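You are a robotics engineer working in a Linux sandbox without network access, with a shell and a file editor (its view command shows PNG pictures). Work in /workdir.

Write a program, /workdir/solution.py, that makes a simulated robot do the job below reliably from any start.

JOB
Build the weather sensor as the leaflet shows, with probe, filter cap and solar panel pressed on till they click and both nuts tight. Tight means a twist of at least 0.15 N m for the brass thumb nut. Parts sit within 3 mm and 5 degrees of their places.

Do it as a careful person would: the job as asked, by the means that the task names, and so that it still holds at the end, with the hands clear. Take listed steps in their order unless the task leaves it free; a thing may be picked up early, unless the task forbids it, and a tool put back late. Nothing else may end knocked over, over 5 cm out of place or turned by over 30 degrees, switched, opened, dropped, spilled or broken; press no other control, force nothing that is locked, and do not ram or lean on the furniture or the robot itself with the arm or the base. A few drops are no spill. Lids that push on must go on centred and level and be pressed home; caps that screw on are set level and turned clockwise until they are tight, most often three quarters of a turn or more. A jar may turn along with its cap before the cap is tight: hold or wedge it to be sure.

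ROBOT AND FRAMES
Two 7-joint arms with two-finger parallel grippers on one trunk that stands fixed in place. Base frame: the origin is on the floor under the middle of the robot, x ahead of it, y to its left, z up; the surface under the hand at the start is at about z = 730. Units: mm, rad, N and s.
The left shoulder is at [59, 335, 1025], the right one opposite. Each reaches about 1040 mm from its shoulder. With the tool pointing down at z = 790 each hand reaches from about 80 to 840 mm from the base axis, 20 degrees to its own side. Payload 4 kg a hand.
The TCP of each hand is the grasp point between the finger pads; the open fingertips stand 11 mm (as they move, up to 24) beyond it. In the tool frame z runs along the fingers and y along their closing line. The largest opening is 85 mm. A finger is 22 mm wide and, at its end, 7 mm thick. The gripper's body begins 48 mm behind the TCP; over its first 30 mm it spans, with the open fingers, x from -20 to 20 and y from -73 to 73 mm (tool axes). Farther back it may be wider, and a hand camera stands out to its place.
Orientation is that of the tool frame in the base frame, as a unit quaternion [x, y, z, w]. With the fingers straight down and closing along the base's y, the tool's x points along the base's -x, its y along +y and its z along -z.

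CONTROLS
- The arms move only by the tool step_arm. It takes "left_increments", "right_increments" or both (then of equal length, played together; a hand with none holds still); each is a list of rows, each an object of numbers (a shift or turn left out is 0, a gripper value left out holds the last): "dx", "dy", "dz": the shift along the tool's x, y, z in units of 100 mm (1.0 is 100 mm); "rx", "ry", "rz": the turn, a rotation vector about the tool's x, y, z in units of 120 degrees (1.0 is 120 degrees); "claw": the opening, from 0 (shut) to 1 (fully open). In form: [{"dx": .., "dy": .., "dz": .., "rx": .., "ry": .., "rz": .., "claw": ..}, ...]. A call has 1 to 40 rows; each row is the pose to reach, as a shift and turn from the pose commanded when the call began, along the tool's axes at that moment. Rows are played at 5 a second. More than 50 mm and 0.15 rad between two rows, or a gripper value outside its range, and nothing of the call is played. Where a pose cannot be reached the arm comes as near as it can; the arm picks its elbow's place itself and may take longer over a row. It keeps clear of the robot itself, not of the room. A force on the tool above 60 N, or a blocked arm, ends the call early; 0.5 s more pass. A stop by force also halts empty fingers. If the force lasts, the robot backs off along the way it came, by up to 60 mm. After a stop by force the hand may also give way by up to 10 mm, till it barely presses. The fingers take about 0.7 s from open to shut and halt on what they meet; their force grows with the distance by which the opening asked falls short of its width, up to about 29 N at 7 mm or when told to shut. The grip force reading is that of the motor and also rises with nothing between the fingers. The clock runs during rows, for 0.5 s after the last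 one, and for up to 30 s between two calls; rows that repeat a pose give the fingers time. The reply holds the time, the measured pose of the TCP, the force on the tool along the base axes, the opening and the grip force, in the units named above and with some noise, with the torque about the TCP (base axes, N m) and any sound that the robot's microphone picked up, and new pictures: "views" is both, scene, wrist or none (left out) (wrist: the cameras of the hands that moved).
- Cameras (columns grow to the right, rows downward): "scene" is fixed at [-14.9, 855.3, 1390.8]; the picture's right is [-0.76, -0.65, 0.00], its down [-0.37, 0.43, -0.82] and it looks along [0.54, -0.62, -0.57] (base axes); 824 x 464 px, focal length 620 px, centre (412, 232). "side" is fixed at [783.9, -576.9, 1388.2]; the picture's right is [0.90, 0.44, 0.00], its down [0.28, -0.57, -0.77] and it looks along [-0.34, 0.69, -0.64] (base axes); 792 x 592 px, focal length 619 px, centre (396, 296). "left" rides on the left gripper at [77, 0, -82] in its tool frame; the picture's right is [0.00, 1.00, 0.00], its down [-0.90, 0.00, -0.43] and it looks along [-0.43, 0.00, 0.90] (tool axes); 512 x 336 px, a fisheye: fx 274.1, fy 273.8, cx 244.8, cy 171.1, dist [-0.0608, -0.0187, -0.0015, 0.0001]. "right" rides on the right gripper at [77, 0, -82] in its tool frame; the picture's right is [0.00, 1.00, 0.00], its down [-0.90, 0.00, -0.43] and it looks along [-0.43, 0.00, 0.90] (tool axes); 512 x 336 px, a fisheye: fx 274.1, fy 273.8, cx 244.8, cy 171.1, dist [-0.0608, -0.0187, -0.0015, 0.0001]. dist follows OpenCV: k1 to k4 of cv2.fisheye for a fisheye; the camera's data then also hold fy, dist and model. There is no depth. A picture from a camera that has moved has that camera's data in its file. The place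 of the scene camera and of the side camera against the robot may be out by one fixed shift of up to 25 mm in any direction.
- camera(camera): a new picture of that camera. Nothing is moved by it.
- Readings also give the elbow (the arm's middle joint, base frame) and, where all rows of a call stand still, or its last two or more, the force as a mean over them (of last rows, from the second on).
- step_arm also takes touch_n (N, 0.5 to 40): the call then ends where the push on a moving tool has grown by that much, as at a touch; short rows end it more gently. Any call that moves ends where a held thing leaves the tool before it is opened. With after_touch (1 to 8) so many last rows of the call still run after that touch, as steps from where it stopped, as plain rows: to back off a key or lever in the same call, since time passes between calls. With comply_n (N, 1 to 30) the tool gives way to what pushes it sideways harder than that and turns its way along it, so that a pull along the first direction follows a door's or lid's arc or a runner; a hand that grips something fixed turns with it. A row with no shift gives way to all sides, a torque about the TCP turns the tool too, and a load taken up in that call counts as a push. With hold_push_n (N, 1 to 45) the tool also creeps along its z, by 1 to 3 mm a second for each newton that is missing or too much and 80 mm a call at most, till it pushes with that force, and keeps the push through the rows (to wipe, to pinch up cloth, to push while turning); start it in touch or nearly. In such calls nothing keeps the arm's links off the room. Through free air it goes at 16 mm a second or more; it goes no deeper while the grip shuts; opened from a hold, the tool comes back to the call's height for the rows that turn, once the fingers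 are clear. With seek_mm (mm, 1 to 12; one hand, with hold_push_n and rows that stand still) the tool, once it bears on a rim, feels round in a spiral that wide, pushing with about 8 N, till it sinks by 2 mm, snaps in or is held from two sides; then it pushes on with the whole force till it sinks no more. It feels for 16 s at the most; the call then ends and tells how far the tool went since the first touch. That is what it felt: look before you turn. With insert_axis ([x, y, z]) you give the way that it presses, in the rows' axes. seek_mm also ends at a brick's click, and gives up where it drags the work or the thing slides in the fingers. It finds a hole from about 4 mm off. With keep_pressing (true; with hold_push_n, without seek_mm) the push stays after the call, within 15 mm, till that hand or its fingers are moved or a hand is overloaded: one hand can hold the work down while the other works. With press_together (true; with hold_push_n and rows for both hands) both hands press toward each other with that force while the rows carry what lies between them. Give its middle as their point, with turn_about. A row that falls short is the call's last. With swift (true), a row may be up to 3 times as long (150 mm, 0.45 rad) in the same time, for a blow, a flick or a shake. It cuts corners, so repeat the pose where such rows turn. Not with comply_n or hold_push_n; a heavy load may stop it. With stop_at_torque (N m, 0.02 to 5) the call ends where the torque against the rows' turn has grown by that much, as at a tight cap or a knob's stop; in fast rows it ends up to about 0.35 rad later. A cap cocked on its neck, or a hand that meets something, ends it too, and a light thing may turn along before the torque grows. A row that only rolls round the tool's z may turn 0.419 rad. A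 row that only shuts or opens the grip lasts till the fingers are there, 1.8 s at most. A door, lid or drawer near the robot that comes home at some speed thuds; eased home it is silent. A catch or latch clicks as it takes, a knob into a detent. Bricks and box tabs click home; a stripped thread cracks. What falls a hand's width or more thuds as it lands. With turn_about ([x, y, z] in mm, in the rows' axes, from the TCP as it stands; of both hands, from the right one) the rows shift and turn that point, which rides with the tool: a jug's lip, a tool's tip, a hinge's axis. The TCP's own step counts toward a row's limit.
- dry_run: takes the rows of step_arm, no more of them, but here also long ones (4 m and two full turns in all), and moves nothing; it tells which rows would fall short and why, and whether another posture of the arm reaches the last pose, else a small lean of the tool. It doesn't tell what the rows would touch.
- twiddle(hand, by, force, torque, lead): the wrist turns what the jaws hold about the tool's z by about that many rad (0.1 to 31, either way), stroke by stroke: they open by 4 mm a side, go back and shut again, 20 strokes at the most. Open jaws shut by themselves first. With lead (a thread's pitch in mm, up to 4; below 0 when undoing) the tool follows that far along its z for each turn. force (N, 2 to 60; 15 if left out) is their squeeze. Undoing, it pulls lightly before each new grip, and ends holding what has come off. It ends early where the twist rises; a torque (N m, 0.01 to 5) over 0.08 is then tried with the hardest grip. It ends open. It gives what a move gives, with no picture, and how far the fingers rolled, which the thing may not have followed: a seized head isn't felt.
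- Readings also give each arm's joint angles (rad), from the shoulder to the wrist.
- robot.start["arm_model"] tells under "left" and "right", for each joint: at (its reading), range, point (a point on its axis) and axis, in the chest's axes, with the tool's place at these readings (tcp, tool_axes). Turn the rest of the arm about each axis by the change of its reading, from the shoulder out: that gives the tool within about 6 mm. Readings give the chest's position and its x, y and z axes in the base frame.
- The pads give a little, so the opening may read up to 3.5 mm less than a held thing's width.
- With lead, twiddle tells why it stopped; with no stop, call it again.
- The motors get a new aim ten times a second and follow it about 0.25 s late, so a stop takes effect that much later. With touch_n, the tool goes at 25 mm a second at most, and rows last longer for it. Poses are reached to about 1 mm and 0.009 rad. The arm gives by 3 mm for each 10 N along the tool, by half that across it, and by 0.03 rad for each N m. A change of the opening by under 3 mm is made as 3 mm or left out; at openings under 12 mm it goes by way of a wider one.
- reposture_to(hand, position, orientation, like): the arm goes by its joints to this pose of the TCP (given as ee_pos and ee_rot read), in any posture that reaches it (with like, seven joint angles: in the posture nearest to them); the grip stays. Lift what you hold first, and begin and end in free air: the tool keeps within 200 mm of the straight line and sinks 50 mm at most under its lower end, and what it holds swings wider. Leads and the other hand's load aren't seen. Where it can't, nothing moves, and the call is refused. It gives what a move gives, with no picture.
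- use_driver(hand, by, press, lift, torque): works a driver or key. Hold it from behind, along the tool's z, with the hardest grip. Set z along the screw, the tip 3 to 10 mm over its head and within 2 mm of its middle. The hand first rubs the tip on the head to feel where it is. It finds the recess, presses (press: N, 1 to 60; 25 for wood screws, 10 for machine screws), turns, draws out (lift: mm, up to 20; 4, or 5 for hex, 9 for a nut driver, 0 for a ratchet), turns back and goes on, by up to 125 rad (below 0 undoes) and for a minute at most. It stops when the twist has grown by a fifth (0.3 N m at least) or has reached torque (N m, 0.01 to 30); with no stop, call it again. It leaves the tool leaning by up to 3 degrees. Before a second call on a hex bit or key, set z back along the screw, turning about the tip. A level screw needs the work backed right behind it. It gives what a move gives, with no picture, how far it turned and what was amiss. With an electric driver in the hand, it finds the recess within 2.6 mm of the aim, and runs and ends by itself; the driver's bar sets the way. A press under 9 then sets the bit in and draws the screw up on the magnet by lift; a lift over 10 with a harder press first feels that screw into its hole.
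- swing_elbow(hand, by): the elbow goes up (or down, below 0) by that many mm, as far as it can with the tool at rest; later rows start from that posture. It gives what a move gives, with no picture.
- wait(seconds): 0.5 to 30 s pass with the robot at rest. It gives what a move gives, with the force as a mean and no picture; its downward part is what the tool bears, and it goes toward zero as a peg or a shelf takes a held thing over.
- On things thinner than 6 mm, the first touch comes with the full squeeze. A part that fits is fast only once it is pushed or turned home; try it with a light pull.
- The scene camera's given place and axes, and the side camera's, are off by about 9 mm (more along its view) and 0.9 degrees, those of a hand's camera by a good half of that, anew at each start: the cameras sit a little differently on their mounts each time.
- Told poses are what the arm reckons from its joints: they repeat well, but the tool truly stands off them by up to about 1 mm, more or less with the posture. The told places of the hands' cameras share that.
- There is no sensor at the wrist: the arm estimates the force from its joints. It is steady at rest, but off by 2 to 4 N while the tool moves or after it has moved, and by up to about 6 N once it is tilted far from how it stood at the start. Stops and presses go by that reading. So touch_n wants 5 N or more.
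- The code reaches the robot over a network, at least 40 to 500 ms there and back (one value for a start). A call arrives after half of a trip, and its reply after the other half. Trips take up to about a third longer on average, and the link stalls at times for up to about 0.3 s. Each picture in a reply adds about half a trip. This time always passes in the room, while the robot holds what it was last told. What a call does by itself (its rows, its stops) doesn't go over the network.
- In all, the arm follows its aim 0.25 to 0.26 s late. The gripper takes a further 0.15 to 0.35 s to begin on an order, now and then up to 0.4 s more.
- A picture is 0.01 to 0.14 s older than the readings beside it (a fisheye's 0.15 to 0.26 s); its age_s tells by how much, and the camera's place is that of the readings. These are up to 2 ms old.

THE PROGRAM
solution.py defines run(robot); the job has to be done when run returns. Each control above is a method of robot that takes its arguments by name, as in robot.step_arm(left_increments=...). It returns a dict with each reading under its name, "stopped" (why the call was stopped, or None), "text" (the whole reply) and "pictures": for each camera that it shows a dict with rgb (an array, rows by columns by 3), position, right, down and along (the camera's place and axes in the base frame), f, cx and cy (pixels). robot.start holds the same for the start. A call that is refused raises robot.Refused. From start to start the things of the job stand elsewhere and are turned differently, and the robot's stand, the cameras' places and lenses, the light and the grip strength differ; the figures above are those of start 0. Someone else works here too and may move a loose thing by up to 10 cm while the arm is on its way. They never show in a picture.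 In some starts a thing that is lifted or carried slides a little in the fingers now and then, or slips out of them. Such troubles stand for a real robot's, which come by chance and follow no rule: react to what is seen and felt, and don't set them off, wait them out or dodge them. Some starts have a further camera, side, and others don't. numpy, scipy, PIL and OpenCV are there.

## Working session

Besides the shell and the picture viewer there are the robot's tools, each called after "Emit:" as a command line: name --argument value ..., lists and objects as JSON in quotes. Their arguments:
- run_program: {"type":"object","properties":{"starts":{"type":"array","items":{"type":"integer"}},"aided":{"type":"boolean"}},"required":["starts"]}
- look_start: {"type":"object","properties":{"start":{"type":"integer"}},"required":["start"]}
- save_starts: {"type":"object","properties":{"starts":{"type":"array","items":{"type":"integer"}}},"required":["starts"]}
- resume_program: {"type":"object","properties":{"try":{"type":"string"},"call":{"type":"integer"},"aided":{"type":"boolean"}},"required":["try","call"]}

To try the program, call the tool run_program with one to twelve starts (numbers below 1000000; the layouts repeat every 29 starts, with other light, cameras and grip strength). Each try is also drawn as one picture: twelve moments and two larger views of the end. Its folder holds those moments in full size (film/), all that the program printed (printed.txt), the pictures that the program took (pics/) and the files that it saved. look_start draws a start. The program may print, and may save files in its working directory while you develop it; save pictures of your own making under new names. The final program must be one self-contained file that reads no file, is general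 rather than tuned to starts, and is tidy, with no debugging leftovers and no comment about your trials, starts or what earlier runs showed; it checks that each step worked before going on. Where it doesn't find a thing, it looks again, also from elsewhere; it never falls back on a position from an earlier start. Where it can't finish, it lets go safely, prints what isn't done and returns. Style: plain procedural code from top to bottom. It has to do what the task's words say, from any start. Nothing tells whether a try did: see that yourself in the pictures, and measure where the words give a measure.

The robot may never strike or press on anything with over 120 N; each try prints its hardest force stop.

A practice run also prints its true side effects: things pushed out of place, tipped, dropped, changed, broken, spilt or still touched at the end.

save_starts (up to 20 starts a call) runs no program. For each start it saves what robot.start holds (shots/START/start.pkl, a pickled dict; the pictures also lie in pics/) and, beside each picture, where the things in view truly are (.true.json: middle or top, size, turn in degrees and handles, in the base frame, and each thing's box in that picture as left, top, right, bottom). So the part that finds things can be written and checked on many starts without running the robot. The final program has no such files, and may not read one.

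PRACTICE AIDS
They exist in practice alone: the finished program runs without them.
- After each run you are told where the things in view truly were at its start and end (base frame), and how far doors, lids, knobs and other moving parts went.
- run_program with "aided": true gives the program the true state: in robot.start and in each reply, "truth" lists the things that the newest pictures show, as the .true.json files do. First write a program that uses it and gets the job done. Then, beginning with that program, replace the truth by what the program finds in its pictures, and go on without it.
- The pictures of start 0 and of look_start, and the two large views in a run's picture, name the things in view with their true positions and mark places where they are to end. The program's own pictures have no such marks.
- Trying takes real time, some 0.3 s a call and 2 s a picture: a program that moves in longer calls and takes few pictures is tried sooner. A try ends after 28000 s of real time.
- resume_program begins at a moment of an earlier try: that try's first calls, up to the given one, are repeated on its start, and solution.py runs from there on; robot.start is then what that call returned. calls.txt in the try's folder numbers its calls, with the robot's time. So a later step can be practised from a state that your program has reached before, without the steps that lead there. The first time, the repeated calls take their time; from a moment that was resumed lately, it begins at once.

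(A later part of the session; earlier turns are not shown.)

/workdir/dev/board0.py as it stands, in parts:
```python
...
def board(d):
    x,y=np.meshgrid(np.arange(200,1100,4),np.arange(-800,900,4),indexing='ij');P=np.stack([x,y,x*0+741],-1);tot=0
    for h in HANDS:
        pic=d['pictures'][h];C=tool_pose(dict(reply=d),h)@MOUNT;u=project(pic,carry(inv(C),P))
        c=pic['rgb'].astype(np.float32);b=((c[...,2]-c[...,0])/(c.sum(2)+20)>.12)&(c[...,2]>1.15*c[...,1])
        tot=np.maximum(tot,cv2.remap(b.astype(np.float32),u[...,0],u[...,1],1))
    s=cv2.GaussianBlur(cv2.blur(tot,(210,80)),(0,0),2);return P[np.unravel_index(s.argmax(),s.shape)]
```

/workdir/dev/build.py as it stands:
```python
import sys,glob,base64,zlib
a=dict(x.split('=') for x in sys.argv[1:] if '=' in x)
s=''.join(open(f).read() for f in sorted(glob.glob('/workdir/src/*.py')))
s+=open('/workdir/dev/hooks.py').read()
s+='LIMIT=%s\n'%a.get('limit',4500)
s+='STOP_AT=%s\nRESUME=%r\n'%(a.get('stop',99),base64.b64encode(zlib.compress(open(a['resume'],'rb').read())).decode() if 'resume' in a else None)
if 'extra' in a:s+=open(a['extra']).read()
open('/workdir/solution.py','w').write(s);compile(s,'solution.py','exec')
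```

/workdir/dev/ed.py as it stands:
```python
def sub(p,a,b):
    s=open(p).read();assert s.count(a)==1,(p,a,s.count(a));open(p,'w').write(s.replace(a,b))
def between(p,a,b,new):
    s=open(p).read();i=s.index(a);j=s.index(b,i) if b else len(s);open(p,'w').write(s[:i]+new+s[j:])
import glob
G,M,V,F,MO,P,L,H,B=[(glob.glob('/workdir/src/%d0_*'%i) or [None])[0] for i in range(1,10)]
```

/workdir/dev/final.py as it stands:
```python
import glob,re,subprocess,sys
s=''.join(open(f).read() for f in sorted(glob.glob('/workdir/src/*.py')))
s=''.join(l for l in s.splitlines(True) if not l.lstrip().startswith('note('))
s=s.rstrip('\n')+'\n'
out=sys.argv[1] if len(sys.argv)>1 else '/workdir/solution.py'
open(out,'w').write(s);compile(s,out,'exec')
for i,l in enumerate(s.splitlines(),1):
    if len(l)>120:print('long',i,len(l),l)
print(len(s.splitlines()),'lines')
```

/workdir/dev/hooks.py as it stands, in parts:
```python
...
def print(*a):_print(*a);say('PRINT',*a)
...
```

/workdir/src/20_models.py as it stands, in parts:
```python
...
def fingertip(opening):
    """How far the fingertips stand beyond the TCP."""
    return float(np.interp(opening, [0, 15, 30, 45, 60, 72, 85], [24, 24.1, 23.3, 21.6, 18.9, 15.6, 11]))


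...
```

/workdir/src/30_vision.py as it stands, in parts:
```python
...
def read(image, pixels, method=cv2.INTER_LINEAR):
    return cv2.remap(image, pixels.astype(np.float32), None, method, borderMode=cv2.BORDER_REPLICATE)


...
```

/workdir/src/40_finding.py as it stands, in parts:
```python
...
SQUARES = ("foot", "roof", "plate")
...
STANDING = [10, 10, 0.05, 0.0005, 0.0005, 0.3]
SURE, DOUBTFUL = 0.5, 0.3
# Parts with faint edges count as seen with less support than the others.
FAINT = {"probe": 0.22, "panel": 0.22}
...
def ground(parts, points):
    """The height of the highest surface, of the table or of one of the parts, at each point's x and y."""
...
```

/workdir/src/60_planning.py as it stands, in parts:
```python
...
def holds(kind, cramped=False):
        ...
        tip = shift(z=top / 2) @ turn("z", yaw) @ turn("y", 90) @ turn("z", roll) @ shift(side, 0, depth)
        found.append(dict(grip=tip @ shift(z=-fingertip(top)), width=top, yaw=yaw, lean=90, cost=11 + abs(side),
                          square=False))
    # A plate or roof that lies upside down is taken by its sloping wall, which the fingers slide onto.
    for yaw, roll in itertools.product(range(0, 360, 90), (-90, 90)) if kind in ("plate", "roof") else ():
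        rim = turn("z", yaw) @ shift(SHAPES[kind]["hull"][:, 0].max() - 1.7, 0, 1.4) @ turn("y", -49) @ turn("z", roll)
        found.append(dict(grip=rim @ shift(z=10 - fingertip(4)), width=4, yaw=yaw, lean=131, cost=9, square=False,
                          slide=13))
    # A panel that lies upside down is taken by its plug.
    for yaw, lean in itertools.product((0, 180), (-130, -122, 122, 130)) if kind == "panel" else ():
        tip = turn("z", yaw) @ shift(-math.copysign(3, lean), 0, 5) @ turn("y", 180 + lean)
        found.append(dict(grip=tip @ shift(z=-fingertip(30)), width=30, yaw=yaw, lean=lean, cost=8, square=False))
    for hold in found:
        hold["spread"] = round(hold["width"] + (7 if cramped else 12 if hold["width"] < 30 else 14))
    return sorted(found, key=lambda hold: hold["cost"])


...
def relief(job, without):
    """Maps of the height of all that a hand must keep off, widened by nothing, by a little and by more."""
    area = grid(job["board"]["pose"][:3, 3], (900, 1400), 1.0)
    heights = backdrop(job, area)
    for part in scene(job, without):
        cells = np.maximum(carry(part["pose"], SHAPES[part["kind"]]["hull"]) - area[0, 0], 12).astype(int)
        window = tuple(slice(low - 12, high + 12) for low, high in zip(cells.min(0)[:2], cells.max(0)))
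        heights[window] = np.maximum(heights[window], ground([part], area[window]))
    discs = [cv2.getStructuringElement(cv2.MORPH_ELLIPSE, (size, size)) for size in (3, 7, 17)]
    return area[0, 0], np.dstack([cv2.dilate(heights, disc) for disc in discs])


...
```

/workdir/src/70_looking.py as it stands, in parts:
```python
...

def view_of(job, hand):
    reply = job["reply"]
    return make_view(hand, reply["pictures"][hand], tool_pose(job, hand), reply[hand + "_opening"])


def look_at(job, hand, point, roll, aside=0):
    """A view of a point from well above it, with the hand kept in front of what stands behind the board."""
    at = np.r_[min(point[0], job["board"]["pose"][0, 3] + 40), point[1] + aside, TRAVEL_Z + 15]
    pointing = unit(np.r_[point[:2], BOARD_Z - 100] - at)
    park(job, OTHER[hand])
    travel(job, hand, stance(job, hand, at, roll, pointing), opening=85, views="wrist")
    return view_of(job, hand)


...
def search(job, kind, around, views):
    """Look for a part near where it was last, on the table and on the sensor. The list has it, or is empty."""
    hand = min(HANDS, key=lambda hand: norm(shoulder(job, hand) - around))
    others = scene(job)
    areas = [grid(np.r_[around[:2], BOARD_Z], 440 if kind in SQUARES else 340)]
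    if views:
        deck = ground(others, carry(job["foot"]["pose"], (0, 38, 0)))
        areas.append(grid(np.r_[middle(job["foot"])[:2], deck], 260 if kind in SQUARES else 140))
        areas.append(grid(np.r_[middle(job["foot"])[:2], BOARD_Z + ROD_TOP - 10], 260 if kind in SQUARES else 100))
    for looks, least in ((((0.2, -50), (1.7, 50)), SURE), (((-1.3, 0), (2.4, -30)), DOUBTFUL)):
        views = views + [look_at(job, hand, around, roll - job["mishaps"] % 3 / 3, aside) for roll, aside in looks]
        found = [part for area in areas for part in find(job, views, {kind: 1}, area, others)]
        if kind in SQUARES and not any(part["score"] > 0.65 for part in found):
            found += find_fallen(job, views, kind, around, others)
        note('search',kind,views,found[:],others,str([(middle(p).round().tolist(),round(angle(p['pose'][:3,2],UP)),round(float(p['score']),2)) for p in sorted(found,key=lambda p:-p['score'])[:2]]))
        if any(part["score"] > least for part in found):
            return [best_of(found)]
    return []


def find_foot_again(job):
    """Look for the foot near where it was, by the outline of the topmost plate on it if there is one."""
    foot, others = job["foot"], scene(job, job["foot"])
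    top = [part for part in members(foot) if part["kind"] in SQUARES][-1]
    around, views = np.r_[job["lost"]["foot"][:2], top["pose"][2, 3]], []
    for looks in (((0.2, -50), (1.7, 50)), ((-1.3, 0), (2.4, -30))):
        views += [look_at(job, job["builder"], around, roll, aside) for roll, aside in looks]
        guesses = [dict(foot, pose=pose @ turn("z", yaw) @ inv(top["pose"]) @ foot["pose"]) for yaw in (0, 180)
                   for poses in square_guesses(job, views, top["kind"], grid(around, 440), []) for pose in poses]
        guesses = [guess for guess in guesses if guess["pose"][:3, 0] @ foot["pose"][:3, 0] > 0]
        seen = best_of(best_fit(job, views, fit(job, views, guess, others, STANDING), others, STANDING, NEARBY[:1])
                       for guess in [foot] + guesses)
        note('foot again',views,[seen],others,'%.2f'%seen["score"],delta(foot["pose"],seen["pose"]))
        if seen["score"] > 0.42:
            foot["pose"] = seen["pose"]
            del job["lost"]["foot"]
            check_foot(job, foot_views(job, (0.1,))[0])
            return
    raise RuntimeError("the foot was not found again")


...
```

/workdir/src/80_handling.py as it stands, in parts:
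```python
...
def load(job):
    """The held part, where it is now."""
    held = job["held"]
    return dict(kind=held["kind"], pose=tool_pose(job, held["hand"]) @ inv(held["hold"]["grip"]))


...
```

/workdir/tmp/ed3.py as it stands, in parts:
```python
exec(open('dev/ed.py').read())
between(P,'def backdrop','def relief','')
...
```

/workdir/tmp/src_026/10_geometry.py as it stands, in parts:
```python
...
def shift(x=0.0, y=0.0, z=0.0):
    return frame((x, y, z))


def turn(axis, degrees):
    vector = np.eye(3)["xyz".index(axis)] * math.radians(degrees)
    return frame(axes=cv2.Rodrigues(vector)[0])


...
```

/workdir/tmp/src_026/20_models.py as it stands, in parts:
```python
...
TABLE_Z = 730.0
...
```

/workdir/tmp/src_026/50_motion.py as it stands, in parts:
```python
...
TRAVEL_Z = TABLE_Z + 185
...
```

```bash
cd /workdir && cat > tmp/ed4.py <<'E'
exec(open('dev/ed.py').read())
between(P,'    # A panel that lies upside down','    for hold in found:','''    # A panel that lies upside down is taken by its plug.
    for yaw, lean in itertools.product(range(0, 360, 90), (130, 140, 148, -140, -148)) if kind == "panel" else ():
        width = 18 if yaw % 180 else 30
        tip = turn("z", yaw) @ shift(z=14 - 11 * abs(math.sin(math.radians(lean)))) @ turn("y", 180 + lean)
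        found.append(dict(grip=tip @ shift(z=-fingertip(width)), width=width, yaw=yaw, lean=lean, cost=8, square=False))
''')
sub(P,'''        heights[window] = np.maximum(heights[window], ground([part], area[window]))
''','''        tops = ground([part], area[window])
        if part["kind"] == "plate" and without and without["kind"] in SQUARES and without["pose"][2, 2] < 0.87:
            # The edge that a part leans on lies inside that part's hollow.
            tops[ground([without], area[window]) > TABLE_Z] = TABLE_Z
        heights[window] = np.maximum(heights[window], tops)
''')
E
python tmp/ed4.py; (python dev/t25.py 0 > tmp/b.txt 2>&1 &); python dev/t68.py; cat tmp/b.txt | cut -c1-150
```

```text
0 [729. -74.] 52 ('right', 'lie', 130, np.float64(18.5), 64) 1s
1 [ 749. -150.] 152 ('right', 'lie', 130, np.float64(16.0), 64) 2s
2 [ 765. -223.] 198 ('left', 'lie', 130, np.float64(15.1), 64) 2s
3 [548.  22.] 194 ('right', 'lie', 130, np.float64(16.3), 64) 2s
4 [ 680. -118.] 109 ('right', 'lie', 130, np.float64(16.4), 64) 2s
5 [ 615. -198.] 145 ('right', 'lie', 130, np.float64(15.1), 64) 1s
6 [ 596. -263.] 270 ('left', 'lie', 130, np.float64(14.6), 64) 2s
7 [617. -52.] 353 ('right', 'lie', 130, np.float64(15.4), 64) 2s
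8 [ 851. -136.] 195 None 3s
9 [ 567. -191.] 349 ('left', 'lie', 130, np.float64(12.9), 64) 1s
10 [ 681. -303.] 224 ('right', 'lie', 130, np.float64(17.3), 64) 2s
11 [751. -16.] 330 ('right', 'lie', 130, np.float64(15.2), 64) 1s
12 [ 602. -190.] 165 ('right', 'lie', 130, np.float64(15.9), 64) 2s
13 [509. -59.] 307 ('left', 'lie', 130, np.float64(15.1), 64) 2s
14 [ 702. -264.] 302 ('right', 'lie', -90, np.float64(10.1), 24) 2s
15 [679. -45.] 271 ('right', 'stand', -30, np.float64(6.8), 30) 1s
16 [ 631. -110.] 246 ('right', 'stand', 15, np.float64(3.7), 15) 1s
17 [ 705. -183.] 289 ('right', 'stand', 15, np.float64(3.9), 15) 1s
18 [ 593. -313.] 308 ('right', 'stand', -15, np.float64(2.5), 15) 1s
19 [774.  56.] 170 ('right', 'lie', -90, np.float64(11.2), 24) 1s
021_start152 40 plate 72 True ('left', 'stand', 10, 61, np.float64(5.0))
026_start163 26 plate 50 True ('left', 'stand', 0, 61, np.float64(2.7))
021_start154 32 plate 13 True ('left', 'stand', 0, 61, np.float64(1.9))
021_start162 39 plate 33 True ('left', 'stand', 0, 61, np.float64(2.2))
021_start163 24 plate 61 True ('left', 'stand', 40, 45, np.float64(10.8))
026_start169 34 plate 55 True ('left', 'stand', 50, 45, np.float64(8.5))
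026_start160 18 plate 180 False ('left', 'lie', 131, 4, np.float64(21.1))
026_start160 71 roof 66 True ('left', 'stand', 60, 22.7, np.float64(8.9))
026_start204 79 roof 54 True ('left', 'stand', 60, 22.7, np.float64(8.4))
021_start162 18 plate 39 True ('left', 'stand', 0, 61, np.float64(2.3))
021_start162 63 plate 46 True ('left', 'stand', 0, 61, np.float64(2.4))
021_start169 36 plate 53 True ('left', 'stand', 50, 45, np.float64(8.5))
026_start169 78 roof 45 True ('left', 'stand', 50, 22.7, np.float64(7.0))
0 [panel t52 r lie L-90 c11>[613. -66.]][panel t66 r stand L-15 c4>[602. -60.]] 10s
2 ..... 16s
4 . 8s
```

```bash
cd /workdir && cat > tmp/ed5.py <<'E'
exec(open('dev/ed.py').read())
sub(L,'''    for looks, least in ((((0.2, -50), (1.7, 50)), SURE), (((-1.3, 0), (2.4, -30)), DOUBTFUL)):
''','''    for looks, least in zip(LOOKS, (SURE, DOUBTFUL if kind in FAINT else LIKELY)):
''')
sub(L,'for looks in (((0.2, -50), (1.7, 50)), ((-1.3, 0), (2.4, -30))):','for looks in LOOKS:')
sub(L,'''

def view_of''','''# The first and the second pair of looks at a place: the roll of the wrist, and how far to the side the hand stands.
LOOKS = [(0.2, -50), (1.7, 50)], [(-1.3, 0), (2.4, -30)]


def view_of''')
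sub(F,'SURE, DOUBTFUL = 0.5, 0.3','SURE, LIKELY, DOUBTFUL = 0.5, 0.39, 0.3')
sub(L,'''    """A view of a point from well above it, with the hand kept in front of what stands behind the board."""
    at = np.r_[min(point[0], job["board"]["pose"][0, 3] + 40), point[1] + aside, TRAVEL_Z + 15]
''','''    """A view of a point from well above it, with the hand kept away from what stands around the board."""
    x, y = job["board"]["pose"][:2, 3]
    at = np.r_[min(point[0], x + 40), max(point[1] + aside, y - 480), TRAVEL_Z + 15]
''')
E
python tmp/ed5.py; sed -n 1,16p src/70_looking.py; cat tmp/b.txt | cut -c1-120; cat > tmp/mk.py <<'E'
import json,glob
S={149:{7:'in',14:40},159:{5:58,14:60},160:{2:47,11:10},162:{12:20,13:9},163:{0:15,14:25},167:{2:77,14:90},169:{11:70,13:30},201:{3:'in',14:10},204:{11:40,14:75},203:{1:12,6:25},207:{0:35,10:30,12:5},208:{8:30,11:25}}
out={}
for s,v in S.items():
    f=sorted(glob.glob('runs/02[26]_start%d/pics/*_left.json'%s))[0]
    out[tuple(json.load(open(f))['position'])]=v;print(f,list(out)[-1])
L=open('dev/drops2.py').read().split('\n');L[0]='SCRIPT=%r'%out
open('dev/drops3.py','w').write('\n'.join(L))
E
python tmp/mk.py
```

```text
# ---------------------------------------------------------------- looking around

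# Points to look at, from the middle of the board, each with the roll of the wrist.
SURVEY = {"right": [(-150, -330, 2.3), (-150, -130, 2.2), (-40, -220, 1.4), (100, -270, 0.9), (130, -120, 0.1),
                    (110, -340, -0.2)],
          "left": [(-150, 420, 2.3), (-150, 240, 2.3), (-150, 60, 2.2), (20, 220, 1.2), (20, 440, 0.0), (130, 280, 0.0),
                   (130, 60, 0.2)]}
# Places around the board, from its middle, that a dropped part may roll to.
OUTSKIRTS = [(-240, -160), (-240, 130), (-240, -450), (-240, 430), (60, -500), (30, 500), (220, -350)]
# The first and the second pair of looks at a place: the roll of the wrist, and how far to the side the hand stands.
LOOKS = [(0.2, -50), (1.7, 50)], [(-1.3, 0), (2.4, -30)]


def view_of(job, hand):
    reply = job["reply"]
    return make_view(hand, reply["pictures"][hand], tool_pose(job, hand), reply[hand + "_opening"])
0 [panel t52 r lie L-90 c11>[613. -66.]][panel t66 r stand L-15 c4>[602. -60.]] 10s
2 ..... 16s
4 . 8s
6 [probe t90 l stand L52 c10>[726. 370.]].... 14s
runs/026_start149/pics/000_left.json (370.1, 309.6, 1158.0)
runs/026_start159/pics/000_left.json (373.0, 306.5, 1157.8)
runs/026_start160/pics/000_left.json (355.5, 155.7, 1214.4)
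runs/026_start162/pics/000_left.json (388.8, 282.6, 1148.3)
runs/026_start163/pics/000_left.json (330.3, 211.4, 1204.7)
runs/026_start167/pics/000_left.json (393.6, 269.3, 1149.3)
runs/026_start169/pics/000_left.json (432.3, 364.1, 1116.4)
runs/022_start201/pics/000_left.json (377.9, 66.3, 1170.4)
runs/022_start204/pics/000_left.json (340.4, 191.6, 1160.2)
runs/022_start203/pics/000_left.json (397.4, 266.7, 1167.4)
runs/022_start207/pics/000_left.json (401.8, 259.9, 1110.6)
runs/022_start208/pics/000_left.json (325.4, 219.5, 1193.6)
```

```bash
cd /workdir && python dev/t25.py 1 | cut -c1-170; sleep 10; cat tmp/b.txt | cut -c1-170; python dev/final.py && python dev/lint.py; python dev/build.py extra=dev/drops3.py limit=3600; rm -rf tmp/src_027; cp -r src tmp/src_027
```

```text
1 [cap t95 l stand L60 c19>[ 546. -130.]]..... 11s
3 FOOT 709 [-31.   4.]..... 12s
5 [spacer t89 r stand L-30 c8>[497. -46.]].. 11s
7 ... 9s
9 ...... 11s
11 [cap t89 r stand L52 c13>[496. -60.]][spacer t90 l lie L90 c19>[492.  67.]][spacer t90 l stand L-30 c9>[496.  75.]].. 14s
13 . 5s
15 . 5s
17 .... 8s
19 [spacer t90 l stand L-38 c11>[ 496. -125.]]. 7s
21 [probe t89 l lie L-90 c12>[496. 354.]][probe t90 l stand L-52 c8>[496. 376.]][cap t89 l stand L52 c8>[ 536. -119.]]... 14s
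23 [spacer t90 r stand L-38 c10>[496. -95.]]..... 11s
25 [probe t90 l stand L52 c8>[571. 480.]]. 10s
27 ....[spacer t90 l stand L60 c14>[596. -80.]]... 19s
0 [panel t52 r lie L-90 c11>[613. -66.]][panel t66 r stand L-15 c4>[602. -60.]] 10s
2 ..... 16s
4 . 8s
6 [probe t90 l stand L52 c10>[726. 370.]].... 14s
8 ..[panel t25 r stand L0 c3>[ 566. -110.]] 11s
10 [cap t89 l lie L90 c18>[ 576. -113.]][cap t90 l stand L-30 c7>[ 571. -105.]]...... 19s
12 .....[nut t7 l seat L0 c7>[663. 269.]]. 13s
14 . 7s
16 [probe t92 l lie L-90 c12>[577. 359.]][probe t90 l stand L52 c7>[577. 381.]].... 16s
18 ... 10s
20 [cap t92 l lie L-120 c15>[ 486. -155.]][cap t90 r stand L52 c9>[ 536. -110.]][spacer t89 r stand L-30 c11>[ 506. -115.]]..[nut t178 r lie L-120 c20>[503. -95.]][nut t9
22 ...... 11s
24 .. 6s
26 ...[nut t55 l stand L10 c7>[ 556. -105.]]. 9s
28 [probe t91 l stand L-52 c11>[691. 375.]].[spacer t92 r stand L-30 c9>[596. 265.]]..[spacer t90 r stand L60 c9>[596. 265.]][roof t0 l stand L30 c7>[726. 265.]]. 16s
1796 lines
unused top set()
```

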